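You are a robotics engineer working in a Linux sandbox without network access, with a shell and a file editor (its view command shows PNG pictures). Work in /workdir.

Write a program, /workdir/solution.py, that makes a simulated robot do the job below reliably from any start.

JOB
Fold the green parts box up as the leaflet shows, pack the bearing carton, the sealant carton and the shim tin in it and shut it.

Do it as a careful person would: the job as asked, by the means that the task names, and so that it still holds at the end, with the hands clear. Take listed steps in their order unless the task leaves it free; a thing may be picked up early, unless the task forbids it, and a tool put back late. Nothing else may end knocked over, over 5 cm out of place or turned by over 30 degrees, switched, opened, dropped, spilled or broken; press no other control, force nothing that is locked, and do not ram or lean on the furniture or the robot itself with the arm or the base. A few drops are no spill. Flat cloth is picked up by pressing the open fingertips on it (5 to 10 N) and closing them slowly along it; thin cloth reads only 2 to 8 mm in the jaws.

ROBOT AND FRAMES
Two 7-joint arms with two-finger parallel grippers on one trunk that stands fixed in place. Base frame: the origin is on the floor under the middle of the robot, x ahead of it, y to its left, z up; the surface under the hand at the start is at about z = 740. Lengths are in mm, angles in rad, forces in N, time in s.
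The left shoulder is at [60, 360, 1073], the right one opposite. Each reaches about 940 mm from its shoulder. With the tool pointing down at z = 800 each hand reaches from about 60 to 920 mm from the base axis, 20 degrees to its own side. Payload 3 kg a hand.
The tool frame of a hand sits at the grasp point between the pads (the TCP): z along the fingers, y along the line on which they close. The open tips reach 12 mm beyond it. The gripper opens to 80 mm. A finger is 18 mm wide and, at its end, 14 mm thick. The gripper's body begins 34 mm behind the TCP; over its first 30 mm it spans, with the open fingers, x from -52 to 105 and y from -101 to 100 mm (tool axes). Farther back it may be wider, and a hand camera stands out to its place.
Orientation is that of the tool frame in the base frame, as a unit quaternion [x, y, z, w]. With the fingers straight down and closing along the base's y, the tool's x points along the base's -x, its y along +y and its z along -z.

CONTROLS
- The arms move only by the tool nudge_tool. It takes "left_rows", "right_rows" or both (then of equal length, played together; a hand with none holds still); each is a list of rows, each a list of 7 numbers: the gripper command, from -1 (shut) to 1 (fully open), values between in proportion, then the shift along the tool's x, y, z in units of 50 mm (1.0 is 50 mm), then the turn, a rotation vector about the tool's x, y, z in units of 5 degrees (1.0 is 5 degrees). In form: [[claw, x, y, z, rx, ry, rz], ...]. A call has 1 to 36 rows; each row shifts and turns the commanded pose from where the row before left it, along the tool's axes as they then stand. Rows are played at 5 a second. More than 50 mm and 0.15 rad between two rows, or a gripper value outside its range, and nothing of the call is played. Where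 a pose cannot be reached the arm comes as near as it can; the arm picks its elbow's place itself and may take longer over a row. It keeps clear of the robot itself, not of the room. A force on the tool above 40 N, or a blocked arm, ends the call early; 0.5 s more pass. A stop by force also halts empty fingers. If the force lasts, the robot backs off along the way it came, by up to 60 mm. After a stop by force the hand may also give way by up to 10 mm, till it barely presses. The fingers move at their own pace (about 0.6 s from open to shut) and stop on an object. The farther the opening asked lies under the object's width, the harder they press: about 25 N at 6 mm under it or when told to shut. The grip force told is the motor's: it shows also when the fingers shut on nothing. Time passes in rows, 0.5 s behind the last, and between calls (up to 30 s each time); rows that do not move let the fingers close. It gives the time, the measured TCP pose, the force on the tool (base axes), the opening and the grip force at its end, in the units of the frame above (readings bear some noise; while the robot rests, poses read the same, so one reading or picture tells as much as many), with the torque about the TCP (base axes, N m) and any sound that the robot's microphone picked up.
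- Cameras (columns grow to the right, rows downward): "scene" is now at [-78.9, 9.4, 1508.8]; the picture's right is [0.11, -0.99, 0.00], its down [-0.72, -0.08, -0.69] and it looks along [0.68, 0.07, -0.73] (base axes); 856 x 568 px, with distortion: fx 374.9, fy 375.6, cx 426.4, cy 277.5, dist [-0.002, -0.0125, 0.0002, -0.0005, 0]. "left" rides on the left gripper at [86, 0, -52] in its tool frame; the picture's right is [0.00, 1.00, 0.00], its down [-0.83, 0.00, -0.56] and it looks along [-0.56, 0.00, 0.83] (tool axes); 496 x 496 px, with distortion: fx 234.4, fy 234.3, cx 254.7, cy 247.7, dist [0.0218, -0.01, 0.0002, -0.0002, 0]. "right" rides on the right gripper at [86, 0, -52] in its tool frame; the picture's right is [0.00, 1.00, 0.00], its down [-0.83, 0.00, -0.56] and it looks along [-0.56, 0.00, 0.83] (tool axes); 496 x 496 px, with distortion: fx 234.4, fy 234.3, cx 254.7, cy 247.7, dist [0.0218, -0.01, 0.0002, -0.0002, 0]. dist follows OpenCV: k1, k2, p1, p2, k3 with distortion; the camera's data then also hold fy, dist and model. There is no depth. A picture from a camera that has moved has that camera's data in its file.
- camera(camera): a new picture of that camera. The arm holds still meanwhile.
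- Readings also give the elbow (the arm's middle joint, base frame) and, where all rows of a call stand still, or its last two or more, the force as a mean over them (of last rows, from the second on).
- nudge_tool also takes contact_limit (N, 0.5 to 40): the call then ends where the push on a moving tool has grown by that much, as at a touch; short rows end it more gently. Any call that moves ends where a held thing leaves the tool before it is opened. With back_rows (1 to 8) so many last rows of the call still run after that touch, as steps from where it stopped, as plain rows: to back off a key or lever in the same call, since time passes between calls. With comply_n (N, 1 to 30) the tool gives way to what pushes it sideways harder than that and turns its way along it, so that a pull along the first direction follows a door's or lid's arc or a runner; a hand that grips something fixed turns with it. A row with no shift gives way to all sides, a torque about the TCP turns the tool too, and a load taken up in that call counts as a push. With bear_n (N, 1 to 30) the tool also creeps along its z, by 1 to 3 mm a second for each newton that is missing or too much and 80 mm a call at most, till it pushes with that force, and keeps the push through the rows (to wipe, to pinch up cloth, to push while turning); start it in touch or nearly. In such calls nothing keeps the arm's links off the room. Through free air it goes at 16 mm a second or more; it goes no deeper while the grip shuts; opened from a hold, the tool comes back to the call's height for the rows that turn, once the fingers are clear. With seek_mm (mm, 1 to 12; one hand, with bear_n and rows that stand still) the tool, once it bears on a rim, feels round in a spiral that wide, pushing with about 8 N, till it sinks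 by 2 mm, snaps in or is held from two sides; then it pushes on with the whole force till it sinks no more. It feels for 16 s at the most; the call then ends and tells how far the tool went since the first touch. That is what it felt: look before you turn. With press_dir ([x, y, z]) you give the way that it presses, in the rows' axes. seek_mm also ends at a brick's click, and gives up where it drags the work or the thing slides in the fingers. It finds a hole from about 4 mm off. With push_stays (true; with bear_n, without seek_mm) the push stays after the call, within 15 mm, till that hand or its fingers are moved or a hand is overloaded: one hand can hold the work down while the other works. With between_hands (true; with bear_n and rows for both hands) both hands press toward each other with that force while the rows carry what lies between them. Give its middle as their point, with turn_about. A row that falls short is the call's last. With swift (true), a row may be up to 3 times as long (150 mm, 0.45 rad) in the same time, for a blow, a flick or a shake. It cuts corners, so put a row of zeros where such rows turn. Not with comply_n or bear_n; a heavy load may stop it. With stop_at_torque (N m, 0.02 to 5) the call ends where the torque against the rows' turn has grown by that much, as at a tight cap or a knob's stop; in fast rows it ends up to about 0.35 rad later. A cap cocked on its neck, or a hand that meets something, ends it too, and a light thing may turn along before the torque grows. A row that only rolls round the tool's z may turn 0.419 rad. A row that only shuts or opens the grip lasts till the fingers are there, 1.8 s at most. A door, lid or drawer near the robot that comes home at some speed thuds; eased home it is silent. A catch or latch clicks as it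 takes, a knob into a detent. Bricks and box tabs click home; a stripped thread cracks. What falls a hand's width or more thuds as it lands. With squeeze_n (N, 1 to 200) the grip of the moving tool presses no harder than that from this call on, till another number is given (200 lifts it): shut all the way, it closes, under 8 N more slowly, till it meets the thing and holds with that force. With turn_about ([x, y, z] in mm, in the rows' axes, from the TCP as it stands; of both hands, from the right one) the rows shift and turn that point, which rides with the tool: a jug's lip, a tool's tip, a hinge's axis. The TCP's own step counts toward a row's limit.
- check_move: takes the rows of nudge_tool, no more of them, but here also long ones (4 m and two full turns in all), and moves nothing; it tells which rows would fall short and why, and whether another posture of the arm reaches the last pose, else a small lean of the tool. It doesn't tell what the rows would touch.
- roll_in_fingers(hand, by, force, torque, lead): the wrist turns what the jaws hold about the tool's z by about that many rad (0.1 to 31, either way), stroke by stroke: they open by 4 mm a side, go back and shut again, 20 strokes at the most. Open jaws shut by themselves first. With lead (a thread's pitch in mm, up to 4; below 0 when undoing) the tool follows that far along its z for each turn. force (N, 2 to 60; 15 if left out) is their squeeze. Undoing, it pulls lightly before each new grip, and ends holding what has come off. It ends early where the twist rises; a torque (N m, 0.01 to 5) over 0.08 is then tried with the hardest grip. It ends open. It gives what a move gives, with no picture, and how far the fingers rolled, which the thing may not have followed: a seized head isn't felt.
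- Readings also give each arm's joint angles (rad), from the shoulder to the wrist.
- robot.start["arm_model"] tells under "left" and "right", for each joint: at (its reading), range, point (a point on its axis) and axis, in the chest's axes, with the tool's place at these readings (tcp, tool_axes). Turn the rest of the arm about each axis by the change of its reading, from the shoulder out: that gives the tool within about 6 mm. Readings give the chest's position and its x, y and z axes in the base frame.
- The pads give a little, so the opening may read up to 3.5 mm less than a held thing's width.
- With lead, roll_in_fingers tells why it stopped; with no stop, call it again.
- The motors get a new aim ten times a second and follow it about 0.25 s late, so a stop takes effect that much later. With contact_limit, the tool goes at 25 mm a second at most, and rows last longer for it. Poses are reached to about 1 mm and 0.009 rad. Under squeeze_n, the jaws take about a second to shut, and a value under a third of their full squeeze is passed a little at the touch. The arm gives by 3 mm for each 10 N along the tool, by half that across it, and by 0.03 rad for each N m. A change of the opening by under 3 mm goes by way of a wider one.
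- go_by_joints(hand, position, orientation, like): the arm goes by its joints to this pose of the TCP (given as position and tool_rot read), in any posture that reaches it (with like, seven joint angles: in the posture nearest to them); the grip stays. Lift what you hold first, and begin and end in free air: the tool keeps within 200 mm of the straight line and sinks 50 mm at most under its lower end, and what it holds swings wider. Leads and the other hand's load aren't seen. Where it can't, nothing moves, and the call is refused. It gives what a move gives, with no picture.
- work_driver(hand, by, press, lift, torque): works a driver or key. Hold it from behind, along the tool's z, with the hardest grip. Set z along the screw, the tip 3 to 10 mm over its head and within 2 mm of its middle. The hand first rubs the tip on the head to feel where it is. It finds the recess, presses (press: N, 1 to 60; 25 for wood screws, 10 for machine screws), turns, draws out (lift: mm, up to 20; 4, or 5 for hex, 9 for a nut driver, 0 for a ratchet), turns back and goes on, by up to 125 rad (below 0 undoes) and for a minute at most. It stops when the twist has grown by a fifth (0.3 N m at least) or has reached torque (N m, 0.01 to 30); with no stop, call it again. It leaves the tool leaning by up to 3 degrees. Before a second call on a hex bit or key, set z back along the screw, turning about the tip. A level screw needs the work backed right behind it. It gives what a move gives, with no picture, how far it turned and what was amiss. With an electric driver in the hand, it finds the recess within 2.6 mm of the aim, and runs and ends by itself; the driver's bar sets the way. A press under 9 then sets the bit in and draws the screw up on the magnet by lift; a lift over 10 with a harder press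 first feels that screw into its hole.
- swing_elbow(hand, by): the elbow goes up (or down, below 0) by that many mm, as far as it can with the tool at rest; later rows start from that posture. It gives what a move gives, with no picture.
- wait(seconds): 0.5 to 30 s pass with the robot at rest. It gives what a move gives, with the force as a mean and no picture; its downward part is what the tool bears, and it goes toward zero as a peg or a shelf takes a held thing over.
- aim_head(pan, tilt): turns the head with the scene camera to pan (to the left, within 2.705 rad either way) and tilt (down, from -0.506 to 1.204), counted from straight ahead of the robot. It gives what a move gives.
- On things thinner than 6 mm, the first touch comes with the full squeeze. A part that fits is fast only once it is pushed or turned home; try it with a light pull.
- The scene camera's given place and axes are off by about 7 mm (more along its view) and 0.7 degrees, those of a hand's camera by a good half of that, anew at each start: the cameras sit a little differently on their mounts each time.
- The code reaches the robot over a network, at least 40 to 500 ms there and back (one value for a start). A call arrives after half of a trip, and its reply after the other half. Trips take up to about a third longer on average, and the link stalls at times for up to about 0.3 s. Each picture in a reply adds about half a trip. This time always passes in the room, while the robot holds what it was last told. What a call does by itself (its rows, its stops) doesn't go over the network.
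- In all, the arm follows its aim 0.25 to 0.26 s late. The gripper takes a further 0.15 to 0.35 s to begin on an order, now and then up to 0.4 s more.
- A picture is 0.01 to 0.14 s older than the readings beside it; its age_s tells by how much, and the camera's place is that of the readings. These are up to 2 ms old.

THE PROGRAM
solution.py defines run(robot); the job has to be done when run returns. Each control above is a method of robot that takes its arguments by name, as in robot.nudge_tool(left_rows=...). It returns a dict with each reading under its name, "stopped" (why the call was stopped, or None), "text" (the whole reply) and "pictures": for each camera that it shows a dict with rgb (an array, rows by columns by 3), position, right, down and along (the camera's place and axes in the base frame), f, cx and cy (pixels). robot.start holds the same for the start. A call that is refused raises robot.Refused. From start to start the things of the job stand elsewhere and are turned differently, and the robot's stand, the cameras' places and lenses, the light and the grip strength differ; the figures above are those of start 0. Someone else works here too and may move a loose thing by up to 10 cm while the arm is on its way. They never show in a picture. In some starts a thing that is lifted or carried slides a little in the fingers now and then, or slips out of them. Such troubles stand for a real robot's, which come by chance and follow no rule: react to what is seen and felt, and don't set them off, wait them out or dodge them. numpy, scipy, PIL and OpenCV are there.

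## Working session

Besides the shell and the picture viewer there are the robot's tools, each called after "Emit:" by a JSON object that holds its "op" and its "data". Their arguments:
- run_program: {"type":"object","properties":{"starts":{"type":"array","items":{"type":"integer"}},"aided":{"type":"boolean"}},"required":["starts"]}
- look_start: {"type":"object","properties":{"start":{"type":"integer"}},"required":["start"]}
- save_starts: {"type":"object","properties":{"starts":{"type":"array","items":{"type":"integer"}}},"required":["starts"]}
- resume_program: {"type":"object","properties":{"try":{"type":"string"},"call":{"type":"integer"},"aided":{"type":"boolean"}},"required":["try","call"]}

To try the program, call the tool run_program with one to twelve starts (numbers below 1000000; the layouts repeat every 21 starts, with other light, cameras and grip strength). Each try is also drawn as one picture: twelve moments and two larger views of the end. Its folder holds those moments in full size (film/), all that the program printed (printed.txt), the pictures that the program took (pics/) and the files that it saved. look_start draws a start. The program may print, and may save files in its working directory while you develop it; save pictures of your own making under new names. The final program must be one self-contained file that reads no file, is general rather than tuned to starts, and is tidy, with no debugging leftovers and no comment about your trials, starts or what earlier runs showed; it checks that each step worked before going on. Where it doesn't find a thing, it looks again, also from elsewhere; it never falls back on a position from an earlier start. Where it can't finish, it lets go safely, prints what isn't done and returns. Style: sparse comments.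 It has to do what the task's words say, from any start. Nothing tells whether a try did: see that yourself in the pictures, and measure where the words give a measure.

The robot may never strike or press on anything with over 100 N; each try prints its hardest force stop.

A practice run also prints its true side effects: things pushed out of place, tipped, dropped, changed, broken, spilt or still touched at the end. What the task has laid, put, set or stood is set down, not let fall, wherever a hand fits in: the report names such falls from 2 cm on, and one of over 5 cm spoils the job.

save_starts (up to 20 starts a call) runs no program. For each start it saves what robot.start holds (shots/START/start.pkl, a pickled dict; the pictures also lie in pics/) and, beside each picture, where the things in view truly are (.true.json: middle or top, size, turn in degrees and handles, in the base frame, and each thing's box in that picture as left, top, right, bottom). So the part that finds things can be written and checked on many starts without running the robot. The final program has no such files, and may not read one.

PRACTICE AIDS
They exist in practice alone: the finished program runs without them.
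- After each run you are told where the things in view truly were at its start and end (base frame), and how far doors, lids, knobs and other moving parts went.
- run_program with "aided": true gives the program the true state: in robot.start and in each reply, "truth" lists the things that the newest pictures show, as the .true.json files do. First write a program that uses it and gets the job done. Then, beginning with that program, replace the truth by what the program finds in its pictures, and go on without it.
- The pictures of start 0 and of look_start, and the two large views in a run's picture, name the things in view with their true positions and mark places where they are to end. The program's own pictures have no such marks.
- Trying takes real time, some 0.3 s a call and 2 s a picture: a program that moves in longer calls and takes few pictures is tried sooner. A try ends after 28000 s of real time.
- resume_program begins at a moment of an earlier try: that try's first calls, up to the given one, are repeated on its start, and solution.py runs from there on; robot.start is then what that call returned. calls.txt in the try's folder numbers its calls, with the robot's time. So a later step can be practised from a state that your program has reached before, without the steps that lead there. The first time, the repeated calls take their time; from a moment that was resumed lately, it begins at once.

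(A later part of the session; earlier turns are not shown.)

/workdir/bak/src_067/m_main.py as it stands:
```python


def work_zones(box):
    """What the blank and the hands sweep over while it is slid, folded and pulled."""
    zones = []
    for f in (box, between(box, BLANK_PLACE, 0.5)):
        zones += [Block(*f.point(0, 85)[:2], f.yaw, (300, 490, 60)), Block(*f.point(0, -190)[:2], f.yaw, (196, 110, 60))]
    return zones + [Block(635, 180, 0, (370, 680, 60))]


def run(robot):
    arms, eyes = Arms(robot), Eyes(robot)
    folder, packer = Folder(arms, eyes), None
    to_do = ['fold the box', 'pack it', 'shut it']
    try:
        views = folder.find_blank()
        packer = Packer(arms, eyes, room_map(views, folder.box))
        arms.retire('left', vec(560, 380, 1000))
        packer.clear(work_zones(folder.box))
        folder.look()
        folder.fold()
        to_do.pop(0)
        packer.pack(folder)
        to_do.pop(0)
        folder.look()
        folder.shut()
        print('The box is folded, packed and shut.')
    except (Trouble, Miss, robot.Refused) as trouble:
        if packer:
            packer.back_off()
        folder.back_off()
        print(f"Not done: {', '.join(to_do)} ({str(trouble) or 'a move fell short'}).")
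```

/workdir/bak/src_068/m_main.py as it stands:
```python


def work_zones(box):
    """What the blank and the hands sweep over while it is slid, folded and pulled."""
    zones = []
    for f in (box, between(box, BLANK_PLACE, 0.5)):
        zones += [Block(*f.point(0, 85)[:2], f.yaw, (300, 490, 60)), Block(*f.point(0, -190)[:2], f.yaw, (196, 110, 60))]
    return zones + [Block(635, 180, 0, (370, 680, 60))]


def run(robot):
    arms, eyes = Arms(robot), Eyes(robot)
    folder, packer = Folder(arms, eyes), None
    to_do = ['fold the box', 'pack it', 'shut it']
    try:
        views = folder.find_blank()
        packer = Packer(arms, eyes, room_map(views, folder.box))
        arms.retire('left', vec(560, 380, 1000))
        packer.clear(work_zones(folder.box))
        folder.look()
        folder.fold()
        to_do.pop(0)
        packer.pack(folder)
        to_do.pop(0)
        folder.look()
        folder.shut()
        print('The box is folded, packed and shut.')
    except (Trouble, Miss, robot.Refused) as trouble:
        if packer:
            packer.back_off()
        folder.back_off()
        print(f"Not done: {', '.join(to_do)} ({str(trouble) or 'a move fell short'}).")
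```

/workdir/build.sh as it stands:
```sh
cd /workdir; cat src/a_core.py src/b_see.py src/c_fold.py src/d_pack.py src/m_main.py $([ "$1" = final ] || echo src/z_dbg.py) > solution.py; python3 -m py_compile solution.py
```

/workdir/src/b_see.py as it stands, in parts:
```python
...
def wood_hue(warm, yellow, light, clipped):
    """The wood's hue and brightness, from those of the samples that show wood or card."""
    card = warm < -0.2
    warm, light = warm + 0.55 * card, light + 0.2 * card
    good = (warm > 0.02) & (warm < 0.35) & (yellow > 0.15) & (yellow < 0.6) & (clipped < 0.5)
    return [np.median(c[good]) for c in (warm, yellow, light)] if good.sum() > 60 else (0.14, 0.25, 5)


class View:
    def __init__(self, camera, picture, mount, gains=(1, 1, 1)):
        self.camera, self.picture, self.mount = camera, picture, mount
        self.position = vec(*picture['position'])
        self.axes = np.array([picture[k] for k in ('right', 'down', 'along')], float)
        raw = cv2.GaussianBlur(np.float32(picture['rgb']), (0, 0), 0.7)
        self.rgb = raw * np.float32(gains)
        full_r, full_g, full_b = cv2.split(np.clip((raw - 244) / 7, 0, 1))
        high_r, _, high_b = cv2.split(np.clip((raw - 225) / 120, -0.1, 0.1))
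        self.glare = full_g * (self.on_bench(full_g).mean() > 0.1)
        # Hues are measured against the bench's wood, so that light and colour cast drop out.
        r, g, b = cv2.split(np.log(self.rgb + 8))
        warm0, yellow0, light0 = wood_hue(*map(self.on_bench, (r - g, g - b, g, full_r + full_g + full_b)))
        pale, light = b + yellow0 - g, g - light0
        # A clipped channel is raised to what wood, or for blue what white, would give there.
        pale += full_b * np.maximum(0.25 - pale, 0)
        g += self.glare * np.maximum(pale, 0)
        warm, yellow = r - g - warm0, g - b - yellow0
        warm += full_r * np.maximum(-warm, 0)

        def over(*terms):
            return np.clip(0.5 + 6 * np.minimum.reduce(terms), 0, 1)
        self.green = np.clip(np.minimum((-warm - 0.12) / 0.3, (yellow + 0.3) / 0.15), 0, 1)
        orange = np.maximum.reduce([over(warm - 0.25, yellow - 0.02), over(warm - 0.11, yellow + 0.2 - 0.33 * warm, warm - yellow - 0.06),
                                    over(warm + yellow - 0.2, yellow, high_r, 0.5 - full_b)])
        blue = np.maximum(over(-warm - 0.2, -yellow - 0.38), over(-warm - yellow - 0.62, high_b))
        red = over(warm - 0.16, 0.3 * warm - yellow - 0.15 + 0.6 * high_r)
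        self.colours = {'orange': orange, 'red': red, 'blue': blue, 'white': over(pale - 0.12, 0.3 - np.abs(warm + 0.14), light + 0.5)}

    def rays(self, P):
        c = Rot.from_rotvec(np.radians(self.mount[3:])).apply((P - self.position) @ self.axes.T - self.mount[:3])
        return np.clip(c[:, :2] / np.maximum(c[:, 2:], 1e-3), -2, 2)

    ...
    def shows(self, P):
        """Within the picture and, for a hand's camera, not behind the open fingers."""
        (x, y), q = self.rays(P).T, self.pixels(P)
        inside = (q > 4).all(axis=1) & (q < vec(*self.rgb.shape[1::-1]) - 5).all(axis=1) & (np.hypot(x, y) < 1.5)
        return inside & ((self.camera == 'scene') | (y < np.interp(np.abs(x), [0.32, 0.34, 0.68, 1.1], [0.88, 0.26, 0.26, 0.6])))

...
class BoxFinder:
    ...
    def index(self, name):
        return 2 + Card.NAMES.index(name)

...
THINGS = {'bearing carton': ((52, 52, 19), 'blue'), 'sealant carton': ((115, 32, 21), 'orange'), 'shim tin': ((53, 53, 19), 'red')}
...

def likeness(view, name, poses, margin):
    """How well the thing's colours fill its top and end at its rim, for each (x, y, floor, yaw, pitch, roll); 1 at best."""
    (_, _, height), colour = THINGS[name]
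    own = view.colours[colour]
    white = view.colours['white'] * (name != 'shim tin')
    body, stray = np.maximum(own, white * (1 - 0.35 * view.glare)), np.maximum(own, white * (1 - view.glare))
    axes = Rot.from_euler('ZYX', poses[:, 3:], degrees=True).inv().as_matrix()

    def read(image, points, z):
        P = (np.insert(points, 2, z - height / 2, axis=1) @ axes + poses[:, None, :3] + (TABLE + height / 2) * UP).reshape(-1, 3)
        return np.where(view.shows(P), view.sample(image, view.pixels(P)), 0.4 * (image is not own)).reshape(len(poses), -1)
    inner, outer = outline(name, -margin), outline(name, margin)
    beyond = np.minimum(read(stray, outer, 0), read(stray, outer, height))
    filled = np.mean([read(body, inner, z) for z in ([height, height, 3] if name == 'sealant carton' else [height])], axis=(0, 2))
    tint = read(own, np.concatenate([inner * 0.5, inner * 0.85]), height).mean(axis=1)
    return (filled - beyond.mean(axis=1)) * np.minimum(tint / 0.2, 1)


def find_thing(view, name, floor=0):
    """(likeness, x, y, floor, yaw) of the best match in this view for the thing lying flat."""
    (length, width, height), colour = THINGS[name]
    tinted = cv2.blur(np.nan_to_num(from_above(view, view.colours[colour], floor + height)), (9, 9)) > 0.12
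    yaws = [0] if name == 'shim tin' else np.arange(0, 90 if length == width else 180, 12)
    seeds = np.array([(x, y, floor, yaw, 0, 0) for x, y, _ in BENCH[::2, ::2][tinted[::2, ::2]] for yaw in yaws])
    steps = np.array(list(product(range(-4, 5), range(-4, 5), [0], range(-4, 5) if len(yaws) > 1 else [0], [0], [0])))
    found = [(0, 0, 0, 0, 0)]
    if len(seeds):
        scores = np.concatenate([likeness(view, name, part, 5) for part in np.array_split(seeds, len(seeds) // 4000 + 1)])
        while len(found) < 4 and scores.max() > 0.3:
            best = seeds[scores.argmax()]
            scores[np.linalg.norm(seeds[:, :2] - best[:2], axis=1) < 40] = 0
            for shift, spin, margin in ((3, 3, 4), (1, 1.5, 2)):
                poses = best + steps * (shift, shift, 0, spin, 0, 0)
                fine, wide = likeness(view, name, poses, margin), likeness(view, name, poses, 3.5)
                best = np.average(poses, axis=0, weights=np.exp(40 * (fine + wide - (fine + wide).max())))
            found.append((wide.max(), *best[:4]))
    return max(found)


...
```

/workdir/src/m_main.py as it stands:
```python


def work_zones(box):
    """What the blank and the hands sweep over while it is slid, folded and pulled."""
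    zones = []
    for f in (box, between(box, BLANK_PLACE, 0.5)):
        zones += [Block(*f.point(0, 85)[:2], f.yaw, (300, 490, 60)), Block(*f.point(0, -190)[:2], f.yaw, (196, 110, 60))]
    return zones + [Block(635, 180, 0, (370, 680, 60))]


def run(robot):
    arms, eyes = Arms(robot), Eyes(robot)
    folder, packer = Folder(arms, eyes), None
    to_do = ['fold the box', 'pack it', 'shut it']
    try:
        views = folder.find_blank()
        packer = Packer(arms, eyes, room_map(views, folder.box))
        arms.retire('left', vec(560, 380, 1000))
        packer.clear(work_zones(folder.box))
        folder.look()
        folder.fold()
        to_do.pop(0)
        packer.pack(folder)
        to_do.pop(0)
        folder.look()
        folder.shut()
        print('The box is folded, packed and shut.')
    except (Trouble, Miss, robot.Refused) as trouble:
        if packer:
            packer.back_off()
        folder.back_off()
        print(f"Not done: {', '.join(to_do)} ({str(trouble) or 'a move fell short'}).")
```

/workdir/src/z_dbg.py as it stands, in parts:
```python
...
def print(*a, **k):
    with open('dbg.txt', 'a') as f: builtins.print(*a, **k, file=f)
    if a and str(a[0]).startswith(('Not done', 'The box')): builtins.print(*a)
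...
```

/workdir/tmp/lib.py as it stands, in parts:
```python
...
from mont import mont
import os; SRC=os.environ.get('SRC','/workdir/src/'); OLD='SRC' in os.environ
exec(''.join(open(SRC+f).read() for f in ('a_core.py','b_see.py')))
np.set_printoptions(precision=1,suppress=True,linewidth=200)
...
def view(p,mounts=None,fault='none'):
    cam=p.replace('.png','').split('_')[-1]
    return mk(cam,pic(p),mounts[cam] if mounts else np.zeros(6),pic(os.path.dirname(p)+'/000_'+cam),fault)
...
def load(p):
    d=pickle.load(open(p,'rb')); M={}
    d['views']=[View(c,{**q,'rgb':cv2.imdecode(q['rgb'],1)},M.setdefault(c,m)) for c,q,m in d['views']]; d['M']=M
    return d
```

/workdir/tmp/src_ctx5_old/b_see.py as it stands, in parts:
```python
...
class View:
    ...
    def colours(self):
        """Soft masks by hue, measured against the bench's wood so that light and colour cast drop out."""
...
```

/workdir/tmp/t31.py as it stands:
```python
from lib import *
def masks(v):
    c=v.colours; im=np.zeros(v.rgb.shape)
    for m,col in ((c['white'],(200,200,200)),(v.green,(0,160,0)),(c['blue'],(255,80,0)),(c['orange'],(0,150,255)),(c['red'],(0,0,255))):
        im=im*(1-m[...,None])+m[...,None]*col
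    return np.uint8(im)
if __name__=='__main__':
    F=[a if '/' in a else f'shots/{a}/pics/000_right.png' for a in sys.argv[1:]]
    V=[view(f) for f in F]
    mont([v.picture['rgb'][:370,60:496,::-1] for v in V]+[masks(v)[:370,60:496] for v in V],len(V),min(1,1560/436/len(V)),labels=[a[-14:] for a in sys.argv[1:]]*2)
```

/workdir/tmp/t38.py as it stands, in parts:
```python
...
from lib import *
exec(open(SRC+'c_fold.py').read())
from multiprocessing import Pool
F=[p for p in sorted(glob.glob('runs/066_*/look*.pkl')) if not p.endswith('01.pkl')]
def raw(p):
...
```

View /workdir/tmp/m.png

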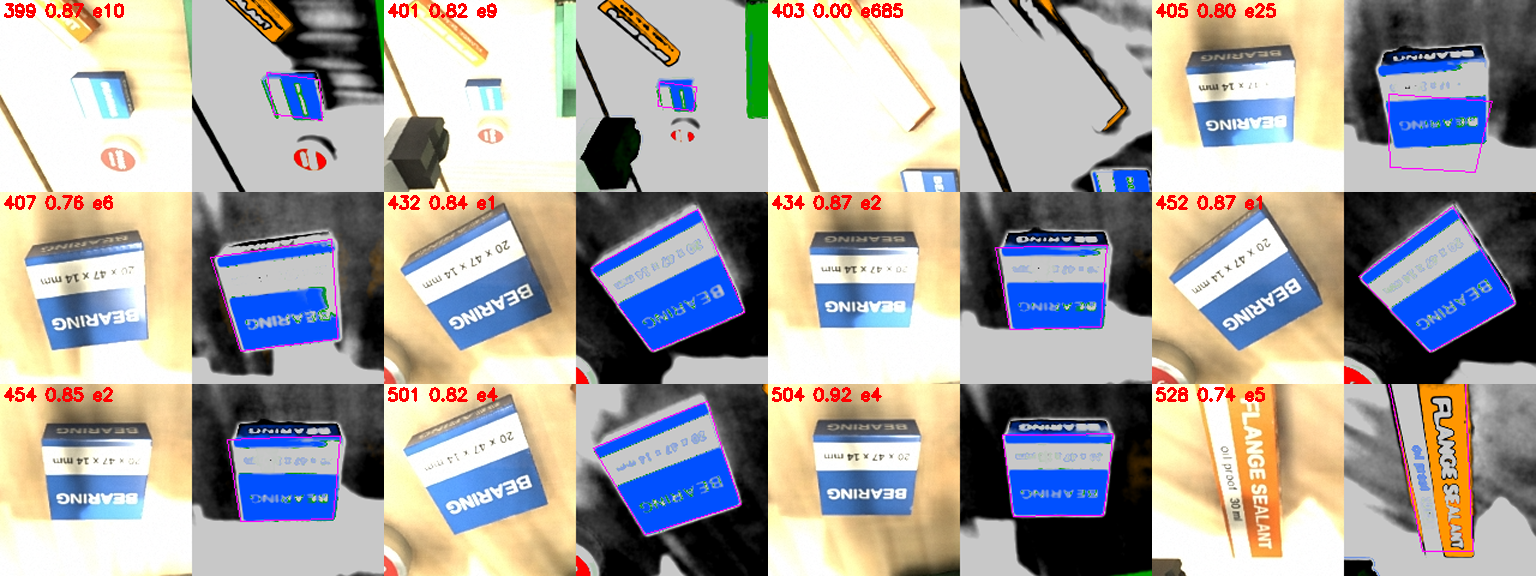

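```bash
cd /workdir; cat > tmp/t42.py <<'EOF'
from lib import *
from multiprocessing import Pool
D='runs/075_start66'; M={k:np.array(v) for k,v in json.load(open(D+'/state01.json'))['mounts'].items()}
F=[p for p in sorted(glob.glob(D+'/pics/*_right.png')) if int(p[-13:-10])>15 and not os.path.exists(D+'/pics/%03d_left.png'%(int(p[-13:-10])-1)) and not (440<int(p[-13:-10])<450 or 465<int(p[-13:-10])<476)]
def one(p):
    k=int(p[-13:-10]); v=view(p,M); out=[]
    T=[(582,-162) if k<40 else (740,-244) if k<455 else (738,-247) if k<510 else (620,-4),(629,-271) if k<535 else (691,-33),(930,-207) if k<60 else (832,-241) if k<560 else (620,-70)]
    for n,c in zip(THINGS,T):
        r=find_thing(v,n); vis=v.shows(np.array([[c[0]+a,c[1]+b,755] for a in (-30,30) for b in (-30,30)])).all()
        out.append((k,n[:2],r[0],np.hypot(r[1]-c[0],r[2]-c[1]),vis,np.linalg.norm(v.position-[*c,750])<260))
    return out
if __name__=='__main__':
    with Pool(2) as pool: R=sum(pool.map(one,F),[])
    for n in ('be','se','sh'):
        for near in (0,1):
            S=[r for r in R if r[1]==n and r[4] and r[5]==near]
            print(n,'near' if near else 'far',len(S),'good>.72',sum(r[2]>.72 and r[3]<8 for r in S),'>.6',sum(r[2]>.6 and r[3]<8 for r in S),end=' | ')
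    print('\n   wrong',['%d %s %.2f e%d'%r[:4] for r in R if r[2]>.6 and r[3]>=8])
EOF
python3 tmp/t42.py
python3 - <<'EOF'
import shutil,os
s=open('src/b_see.py').read()
def var(name,*reps):
    os.makedirs(f'tmp/v_{name}',exist_ok=True); t=s
    for a,b in reps:
        assert a in t,a
        t=t.replace(a,b)
    for f in ('a_core.py','c_fold.py'): shutil.copy('src/'+f,f'tmp/v_{name}/')
    open(f'tmp/v_{name}/b_see.py','w').write(t)
OPEN=("    def rays(self, P):","        self.glare = cv2.morphologyEx(self.colours['white'] * self.glare, cv2.MORPH_OPEN, np.ones((31, 31)))\n\n    def rays(self, P):")
var('a',OPEN)
var('b',OPEN,("1 - 0.35 * view.glare","1 - 0.6 * view.glare"))
var('c',OPEN,("1 - 0.35 * view.glare","1 - view.glare"))
var('d',("if name == 'sealant carton' else [height]","if name != 'shim tin' else [height]"),("axis=1) < 40] = 0","axis=1) < 15] = 0"))
EOF
for v in a b c d; do echo $v; SRC=tmp/v_$v/ python3 tmp/t42.py; done
```

```text
be far 31 good>.72 19 >.6 21 | be near 10 good>.72 5 >.6 5 | se far 27 good>.72 6 >.6 9 | se near 3 good>.72 2 >.6 3 | sh far 34 good>.72 10 >.6 11 | sh near 6 good>.72 6 >.6 6 | 
   wrong ['45 be 0.84 e9', '68 be 0.82 e12', '397 be 0.83 e8', '399 be 0.87 e9', '399 se 0.69 e13', '401 se 0.80 e15', '405 be 0.80 e26', '405 se 0.64 e48', '407 be 0.70 e16', '407 se 0.61 e33', '421 be 0.83 e18', '421 se 0.61 e14', '425 be 0.80 e18', '425 se 0.75 e16', '429 be 0.81 e20', '429 se 0.64 e27', '434 be 0.82 e20', '434 se 0.64 e44', '454 be 0.80 e9', '454 se 0.66 e49', '478 be 0.80 e260', '478 se 0.75 e36', '489 se 0.63 e11', '491 be 0.78 e8', '491 se 0.68 e24', '493 se 0.76 e16', '497 be 0.82 e21', '501 se 0.64 e43', '504 se 0.72 e20', '517 se 0.66 e11', '519 se 0.71 e25', '521 be 0.75 e22', '521 se 0.68 e29']
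a
be far 31 good>.72 17 >.6 21 | be near 10 good>.72 7 >.6 7 | se far 27 good>.72 5 >.6 8 | se near 3 good>.72 1 >.6 2 | sh far 34 good>.72 10 >.6 11 | sh near 6 good>.72 6 >.6 6 | 
   wrong ['21 se 0.65 e39', '45 be 0.70 e26', '45 se 0.68 e25', '68 be 0.68 e25', '68 se 0.64 e33', '401 be 0.71 e26', '401 se 0.73 e16', '405 be 0.80 e8', '405 se 0.60 e16', '407 be 0.74 e8', '425 be 0.73 e26', '425 se 0.71 e28', '429 be 0.69 e30', '434 se 0.63 e49', '454 se 0.63 e46', '478 be 0.76 e258', '478 se 0.71 e72', '489 se 0.66 e10', '491 be 0.68 e32', '491 se 0.66 e38', '493 be 0.70 e25', '493 se 0.72 e16', '497 be 0.69 e34', '501 se 0.62 e47', '504 se 0.69 e27', '517 se 0.67 e10', '519 se 0.67 e38', '521 se 0.75 e16', '528 se 0.67 e11', '547 be 0.78 e8']
b
be far 31 good>.72 17 >.6 20 | be near 10 good>.72 7 >.6 7 | se far 27 good>.72 4 >.6 8 | se near 3 good>.72 1 >.6 3 | sh far 34 good>.72 10 >.6 11 | sh near 6 good>.72 6 >.6 6 | 
   wrong ['21 se 0.62 e10', '45 be 0.68 e26', '45 se 0.65 e25', '68 be 0.67 e25', '401 be 0.70 e24', '401 se 0.67 e16', '405 be 0.81 e8', '407 be 0.74 e8', '425 be 0.71 e25', '425 se 0.66 e15', '429 be 0.66 e29', '478 be 0.76 e258', '478 se 0.60 e73', '489 se 0.62 e10', '491 be 0.66 e28', '493 be 0.68 e24', '493 se 0.67 e15', '497 be 0.64 e29', '504 se 0.62 e26', '517 se 0.61 e9', '521 se 0.71 e15', '547 be 0.78 e8']
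c
be far 31 good>.72 18 >.6 22 | be near 10 good>.72 8 >.6 8 | se far 27 good>.72 4 >.6 7 | se near 3 good>.72 1 >.6 3 | sh far 34 good>.72 10 >.6 11 | sh near 6 good>.72 6 >.6 6 | 
   wrong ['21 se 0.61 e10', '45 be 0.65 e25', '68 be 0.65 e24', '401 be 0.68 e22', '401 se 0.61 e15', '407 be 0.74 e8', '425 be 0.71 e21', '478 be 0.76 e258', '491 be 0.66 e26', '493 be 0.66 e23', '521 se 0.64 e15', '547 be 0.78 e8']
d
be far 31 good>.72 25 >.6 26 | be near 10 good>.72 5 >.6 5 | se far 27 good>.72 6 >.6 8 | se near 3 good>.72 2 >.6 3 | sh far 34 good>.72 10 >.6 11 | sh near 6 good>.72 6 >.6 6 | 
   wrong ['397 be 0.78 e23', '397 se 0.62 e14', '399 se 0.69 e13', '401 se 0.76 e42', '405 be 0.83 e16', '405 se 0.64 e32', '407 be 0.76 e9', '407 se 0.61 e33', '421 be 0.82 e18', '421 se 0.61 e14', '423 se 0.70 e14', '425 se 0.75 e16', '429 be 0.81 e20', '429 se 0.64 e27', '434 be 0.84 e20', '434 se 0.64 e44', '454 be 0.83 e20', '454 se 0.66 e49', '478 be 0.74 e40', '478 se 0.76 e71', '489 se 0.63 e12', '491 se 0.68 e24', '493 se 0.76 e16', '501 se 0.64 e43', '504 se 0.72 e20', '517 se 0.66 e11', '519 se 0.68 e39', '521 be 0.71 e11', '521 se 0.70 e17', '547 be 0.68 e8']
```

```bash
cd /workdir; python3 - <<'EOF'
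import shutil,os
s=open('src/b_see.py').read(); old=open('bak/src_067/b_see.py').read()
cut=lambda t:t[t.index('def likeness('):t.index('def find_thing(')]
s=s.replace(cut(s),cut(old))
a="""        self.colours = {'orange': orange, 'red': red, 'blue': blue, 'white': over(pale - 0.12, 0.3 - np.abs(warm + 0.14), light + 0.5)}
"""
assert a in s
s=s.replace(a,"""        white = over(pale - 0.12, 0.3 - np.abs(warm + 0.14), light + 0.5)
        white -= cv2.morphologyEx(white * self.glare, cv2.MORPH_OPEN, np.ones((31, 31)))
        self.colours = {'orange': orange, 'red': red, 'blue': blue, 'white': white}
""")
open('src/b_see.py','w').write(s)
def var(name,*reps):
    os.makedirs(f'tmp/v_{name}',exist_ok=True); t=s
    for a,b in reps:
        assert a in t,a
        t=t.replace(a,b)
    for f in ('a_core.py','c_fold.py'): shutil.copy('src/'+f,f'tmp/v_{name}/')
    open(f'tmp/v_{name}/b_see.py','w').write(t)
var('d',("if name == 'sealant carton' else [height]","if name != 'shim tin' else [height]"))
var('e',("-warm - yellow - 0.62, high_b","-warm - yellow - 0.68, high_b"))
EOF
sed -i "s/OLD='SRC' in os.environ/OLD='bak' in SRC/" tmp/lib.py; python3 tmp/t42.py; for v in d e; do echo $v; SRC=tmp/v_$v/ python3 tmp/t42.py; done; grep gains runs/075_start66/dbg.txt; python3 tmp/t31.py runs/075_start66/pics/{478,397,565}_right.png runs/075_start513/pics/$(ls runs/075_start513/pics | grep right.png | tail -1) runs/075_start513/pics/$(ls runs/075_start513/pics | grep right.png | tail -2 | head -1)
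```

```text
be far 31 good>.72 19 >.6 22 | be near 10 good>.72 8 >.6 8 | se far 27 good>.72 4 >.6 7 | se near 3 good>.72 1 >.6 3 | sh far 34 good>.72 10 >.6 11 | sh near 6 good>.72 6 >.6 6 | 
   wrong ['21 se 0.63 e10', '45 be 0.65 e25', '45 se 0.60 e11', '68 be 0.66 e24', '68 se 0.60 e11', '401 be 0.68 e22', '401 se 0.61 e15', '407 be 0.74 e8', '425 be 0.71 e21', '478 be 0.76 e258', '491 be 0.69 e23', '493 be 0.66 e23', '521 se 0.65 e15', '547 be 0.78 e8']
d
be far 31 good>.72 16 >.6 21 | be near 10 good>.72 7 >.6 7 | se far 27 good>.72 4 >.6 7 | se near 3 good>.72 1 >.6 3 | sh far 34 good>.72 10 >.6 11 | sh near 6 good>.72 6 >.6 6 | 
   wrong ['21 se 0.63 e10', '45 se 0.60 e11', '68 be 0.61 e22', '68 se 0.60 e11', '401 be 0.65 e22', '401 se 0.61 e15', '405 be 0.78 e8', '407 be 0.74 e8', '425 be 0.67 e21', '493 be 0.64 e20', '521 se 0.65 e15', '525 be 0.73 e8', '547 be 0.76 e8']
e
be far 31 good>.72 20 >.6 24 | be near 10 good>.72 8 >.6 8 | se far 27 good>.72 4 >.6 7 | se near 3 good>.72 1 >.6 3 | sh far 34 good>.72 10 >.6 11 | sh near 6 good>.72 6 >.6 6 | 
   wrong ['21 se 0.63 e10', '45 be 0.66 e25', '45 se 0.60 e11', '68 be 0.65 e24', '68 se 0.60 e11', '401 be 0.68 e22', '401 se 0.61 e15', '407 be 0.75 e8', '425 be 0.73 e22', '429 be 0.63 e29', '478 be 0.76 e258', '493 be 0.71 e21', '497 be 0.61 e28', '521 se 0.65 e15']
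  gains scene [1.1, 1.08, 1.14]
  gains left [0.86, 0.92, 1.0]
  gains right [1.0, 1.0, 1.0]
```

View /workdir/tmp/m.png

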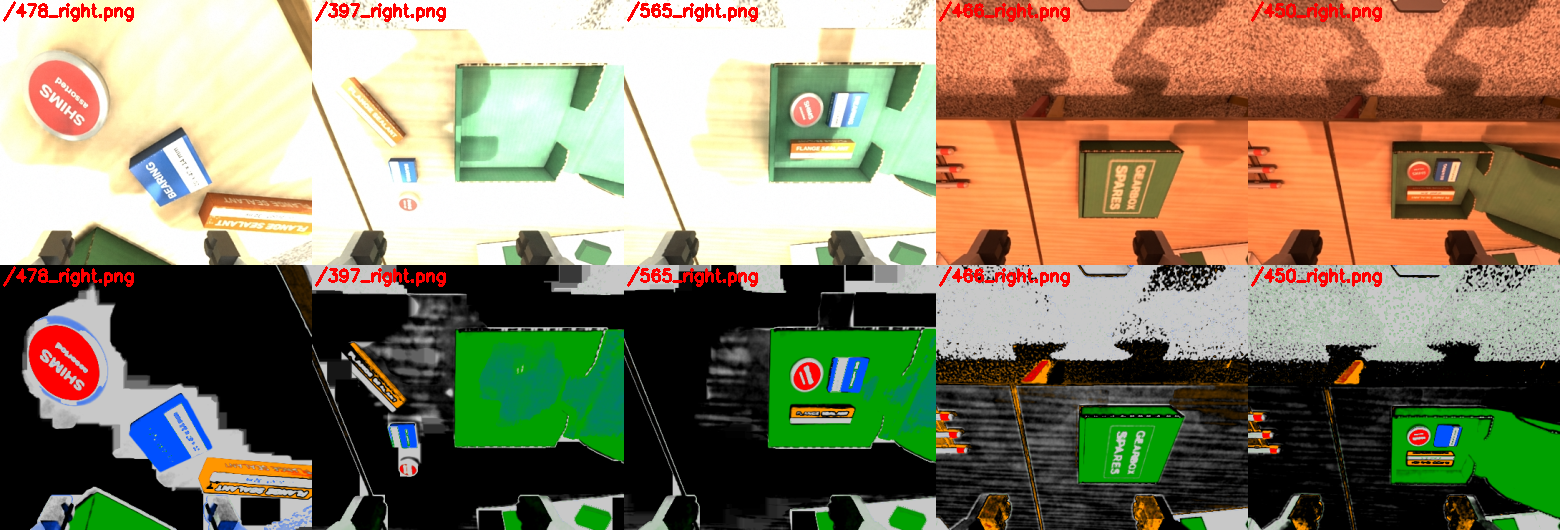

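```bash
cd /workdir; python3 - <<'EOF'
s=open('src/b_see.py').read()
a=s.index('    good = (warm > 0.02)'); b=s.index('class View:')
s=s[:a]+'''    good = (np.abs(warm - 0.14) < 0.1) & (np.abs(yellow - 0.25) < 0.1) & (light > 4.3) & (clipped < 0.5)
    return [np.median(np.append(c[good], [usual] * 100)) for c, usual in ((warm, 0.14), (yellow, 0.25), (light, 5.1))]


'''+s[b:]
s=s.replace("-warm - yellow - 0.62, high_b","-warm - yellow - 0.68, high_b")
open('src/b_see.py','w').write(s)
EOF
python3 tmp/t42.py; python3 tmp/t31.py runs/075_start66/pics/{478,397,565}_right.png runs/075_start513/pics/{466,450}_right.png; cd tmp; python3 - <<'EOF'
from lib import *
for k in ('003','450'):
  v=view(f'/workdir/runs/075_start513/pics/{k}_right.png'); r,g,b=cv2.split(np.log(v.rgb+8)); raw=v.picture['rgb']
  print(np.round(wood_hue(*map(v.on_bench,(r-g,g-b,g,np.float32(raw.max(2)>247)))),2).tolist(),[(raw[y,x].tolist(),round(float((r-g)[y,x]),2),round(float((g-b)[y,x]),2)) for y,x in ((300,200),(250,230),(220,180),(280,100))])
EOF
```

```text
be far 31 good>.72 21 >.6 23 | be near 10 good>.72 10 >.6 10 | se far 27 good>.72 4 >.6 11 | se near 3 good>.72 2 >.6 3 | sh far 34 good>.72 10 >.6 11 | sh near 6 good>.72 6 >.6 6 | 
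   wrong ['21 se 0.63 e10', '45 be 0.66 e25', '45 se 0.60 e11', '68 be 0.65 e24', '68 se 0.60 e11', '401 be 0.69 e26', '425 be 0.74 e22', '425 se 0.60 e25', '429 be 0.62 e30', '491 be 0.68 e26', '493 be 0.68 e21', '497 be 0.65 e28', '521 se 0.63 e13']
[0.14, 0.28, 5.2] [([255, 158, 87], -0.09, 0.26), ([254, 154, 84], -0.08, 0.27), ([253, 123, 63], 0.13, 0.33), ([253, 143, 72], -0.02, 0.32)]
[0.14, 0.3, 5.3] [([255, 156, 84], -0.09, 0.27), ([255, 161, 92], -0.11, 0.23), ([112, 43, 13], 0.31, 0.66), ([255, 148, 80], -0.03, 0.28)]
```

View /workdir/tmp/m.png

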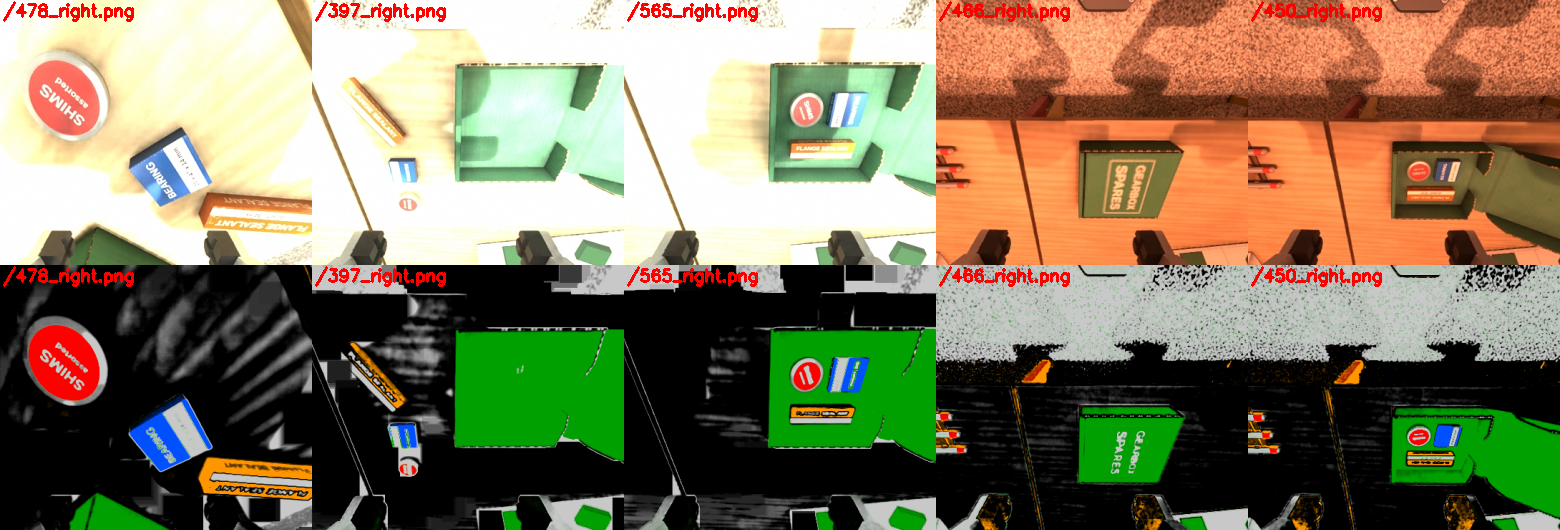

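```bash
cd /workdir; sed -i "s#glob.glob('runs/066_\*/look\*.pkl')#glob.glob('runs/'+os.environ.get('RUN','066_*')+'/look*.pkl')#" tmp/t38.py; python3 tmp/t36.py 1 none; python3 tmp/t36.py 9 b16 b24 red blue dark; python3 tmp/t38.py 3 none:r; RUN=075_start513 python3 tmp/t38.py 1 none:r;  RUN=075_start66 python3 tmp/t38.py 1 none:r; python3 tmp/t30.py new
```

```text
none be n159 >.72 1.00 >.6 1.00 med 0.99(0.99) e90 0.6| se n139 >.72 1.00 >.6 1.00 med 0.89(0.88) e90 0.5| sh n182 >.72 1.00 >.6 1.00 med 1.00(1.00) e90 0.3| 0 []
b16 be n14 >.72 1.00 >.6 1.00 med 0.98(1.00) e90 0.9| se n15 >.72 0.80 >.6 0.80 med 0.88(0.88) e90 1.6| sh n20 >.72 0.90 >.6 0.90 med 1.00(1.00) e90 0.9| 0 []
b24 be n14 >.72 0.50 >.6 0.71 med 0.73(1.00) e90 8.2| se n15 >.72 0.60 >.6 0.67 med 0.76(0.88) e90 11.0| sh n20 >.72 0.65 >.6 0.80 med 0.90(1.00) e90 1.9| 1 ['67:032 se 0.81/0.88 e11']
red be n14 >.72 0.93 >.6 0.93 med 0.99(1.00) e90 0.4| se n15 >.72 0.80 >.6 0.87 med 0.86(0.88) e90 1.8| sh n20 >.72 0.95 >.6 0.95 med 1.00(1.00) e90 1.0| 0 []
blue be n14 >.72 1.00 >.6 1.00 med 0.99(1.00) e90 0.5| se n15 >.72 1.00 >.6 1.00 med 0.86(0.88) e90 2.4| sh n20 >.72 1.00 >.6 1.00 med 1.00(1.00) e90 0.2| 0 []
dark be n14 >.72 1.00 >.6 1.00 med 0.99(1.00) e90 0.7| se n15 >.72 1.00 >.6 1.00 med 0.90(0.88) e90 0.4| sh n20 >.72 1.00 >.6 1.00 med 1.00(1.00) e90 0.2| 0 []
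none:r 66 q min 0.78 med 0.92 | xy med 0.0 p90 0.2 max 0.6 | ang p90 0.2 []
none:r 16 q min 0.70 med 0.83 | xy med 0.0 p90 0.1 max 0.2 | ang p90 0.5 []
none:r 21 q min 0.72 med 0.90 | xy med 0.2 p90 0.3 max 0.3 | ang p90 0.1 []
0 1 bear 152 >.72 1.00  >.6 1.00  median 0.96
0 1 seal 110 >.72 0.97  >.6 0.99  median 0.87
0 1 shim 103 >.72 1.00  >.6 1.00  median 1.00
1 10 bear 3 >.72 1.00  >.6 1.00  median 0.95
1 10 seal 1 >.72 1.00  >.6 1.00  median 0.90
1 10 shim 2 >.72 1.00  >.6 1.00  median 1.00
40 101 bear 1 >.72 0.00  >.6 0.00  median 0.00
40 101 seal 1 >.72 0.00  >.6 1.00  median 0.62
weak [('566', 'right', 'seal', 0, True, 0.45, 8.8, 457), ('66', 'right', 'bear', 73, True, 0.0, 604.1, 350)]
false [('300025', 'left', 'seal', 0, False, 0.57, 37.4, 644), ('300031', 'left', 'seal', 0, False, 0.53, 67.5, 578), ('502', 'left', 'seal', 0, False, 0.54, 32.9, 690), ('524', 'left', 'seal', 0, False, 0.57, 36.4, 659), ('553', 'left', 'seal', 0, False, 0.75, 29.2, 638)]
```

```bash
cd /workdir && python3 tmp/mock.py 2>&1 | tail -5; sh build.sh final; wc solution.py; ls bak | tail -20; cat build.sh
```

```text
    301 889 2s ['ra0', 'ra10', 'ri10', 'ra0', 'ra0', 'ri0'] []
18 The box is folded, packed and shut.
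    301 898 4s ['ra0', 'ra40', 'ri10', 'ra0', 'ra0', 'ri0'] []
19 The box is folded, packed and shut.
    289 862 2s ['ra0', 'ri0', 'ra0', 'ra0', 'ri0'] []
 1458  9514 74507 solution.py
solution_final_061.py
solution_final_067.py
src_054
src_056
src_060
src_066
src_067
src_068
cd /workdir; cat src/a_core.py src/b_see.py src/c_fold.py src/d_pack.py src/m_main.py $([ "$1" = final ] || echo src/z_dbg.py) > solution.py; python3 -m py_compile solution.py
```

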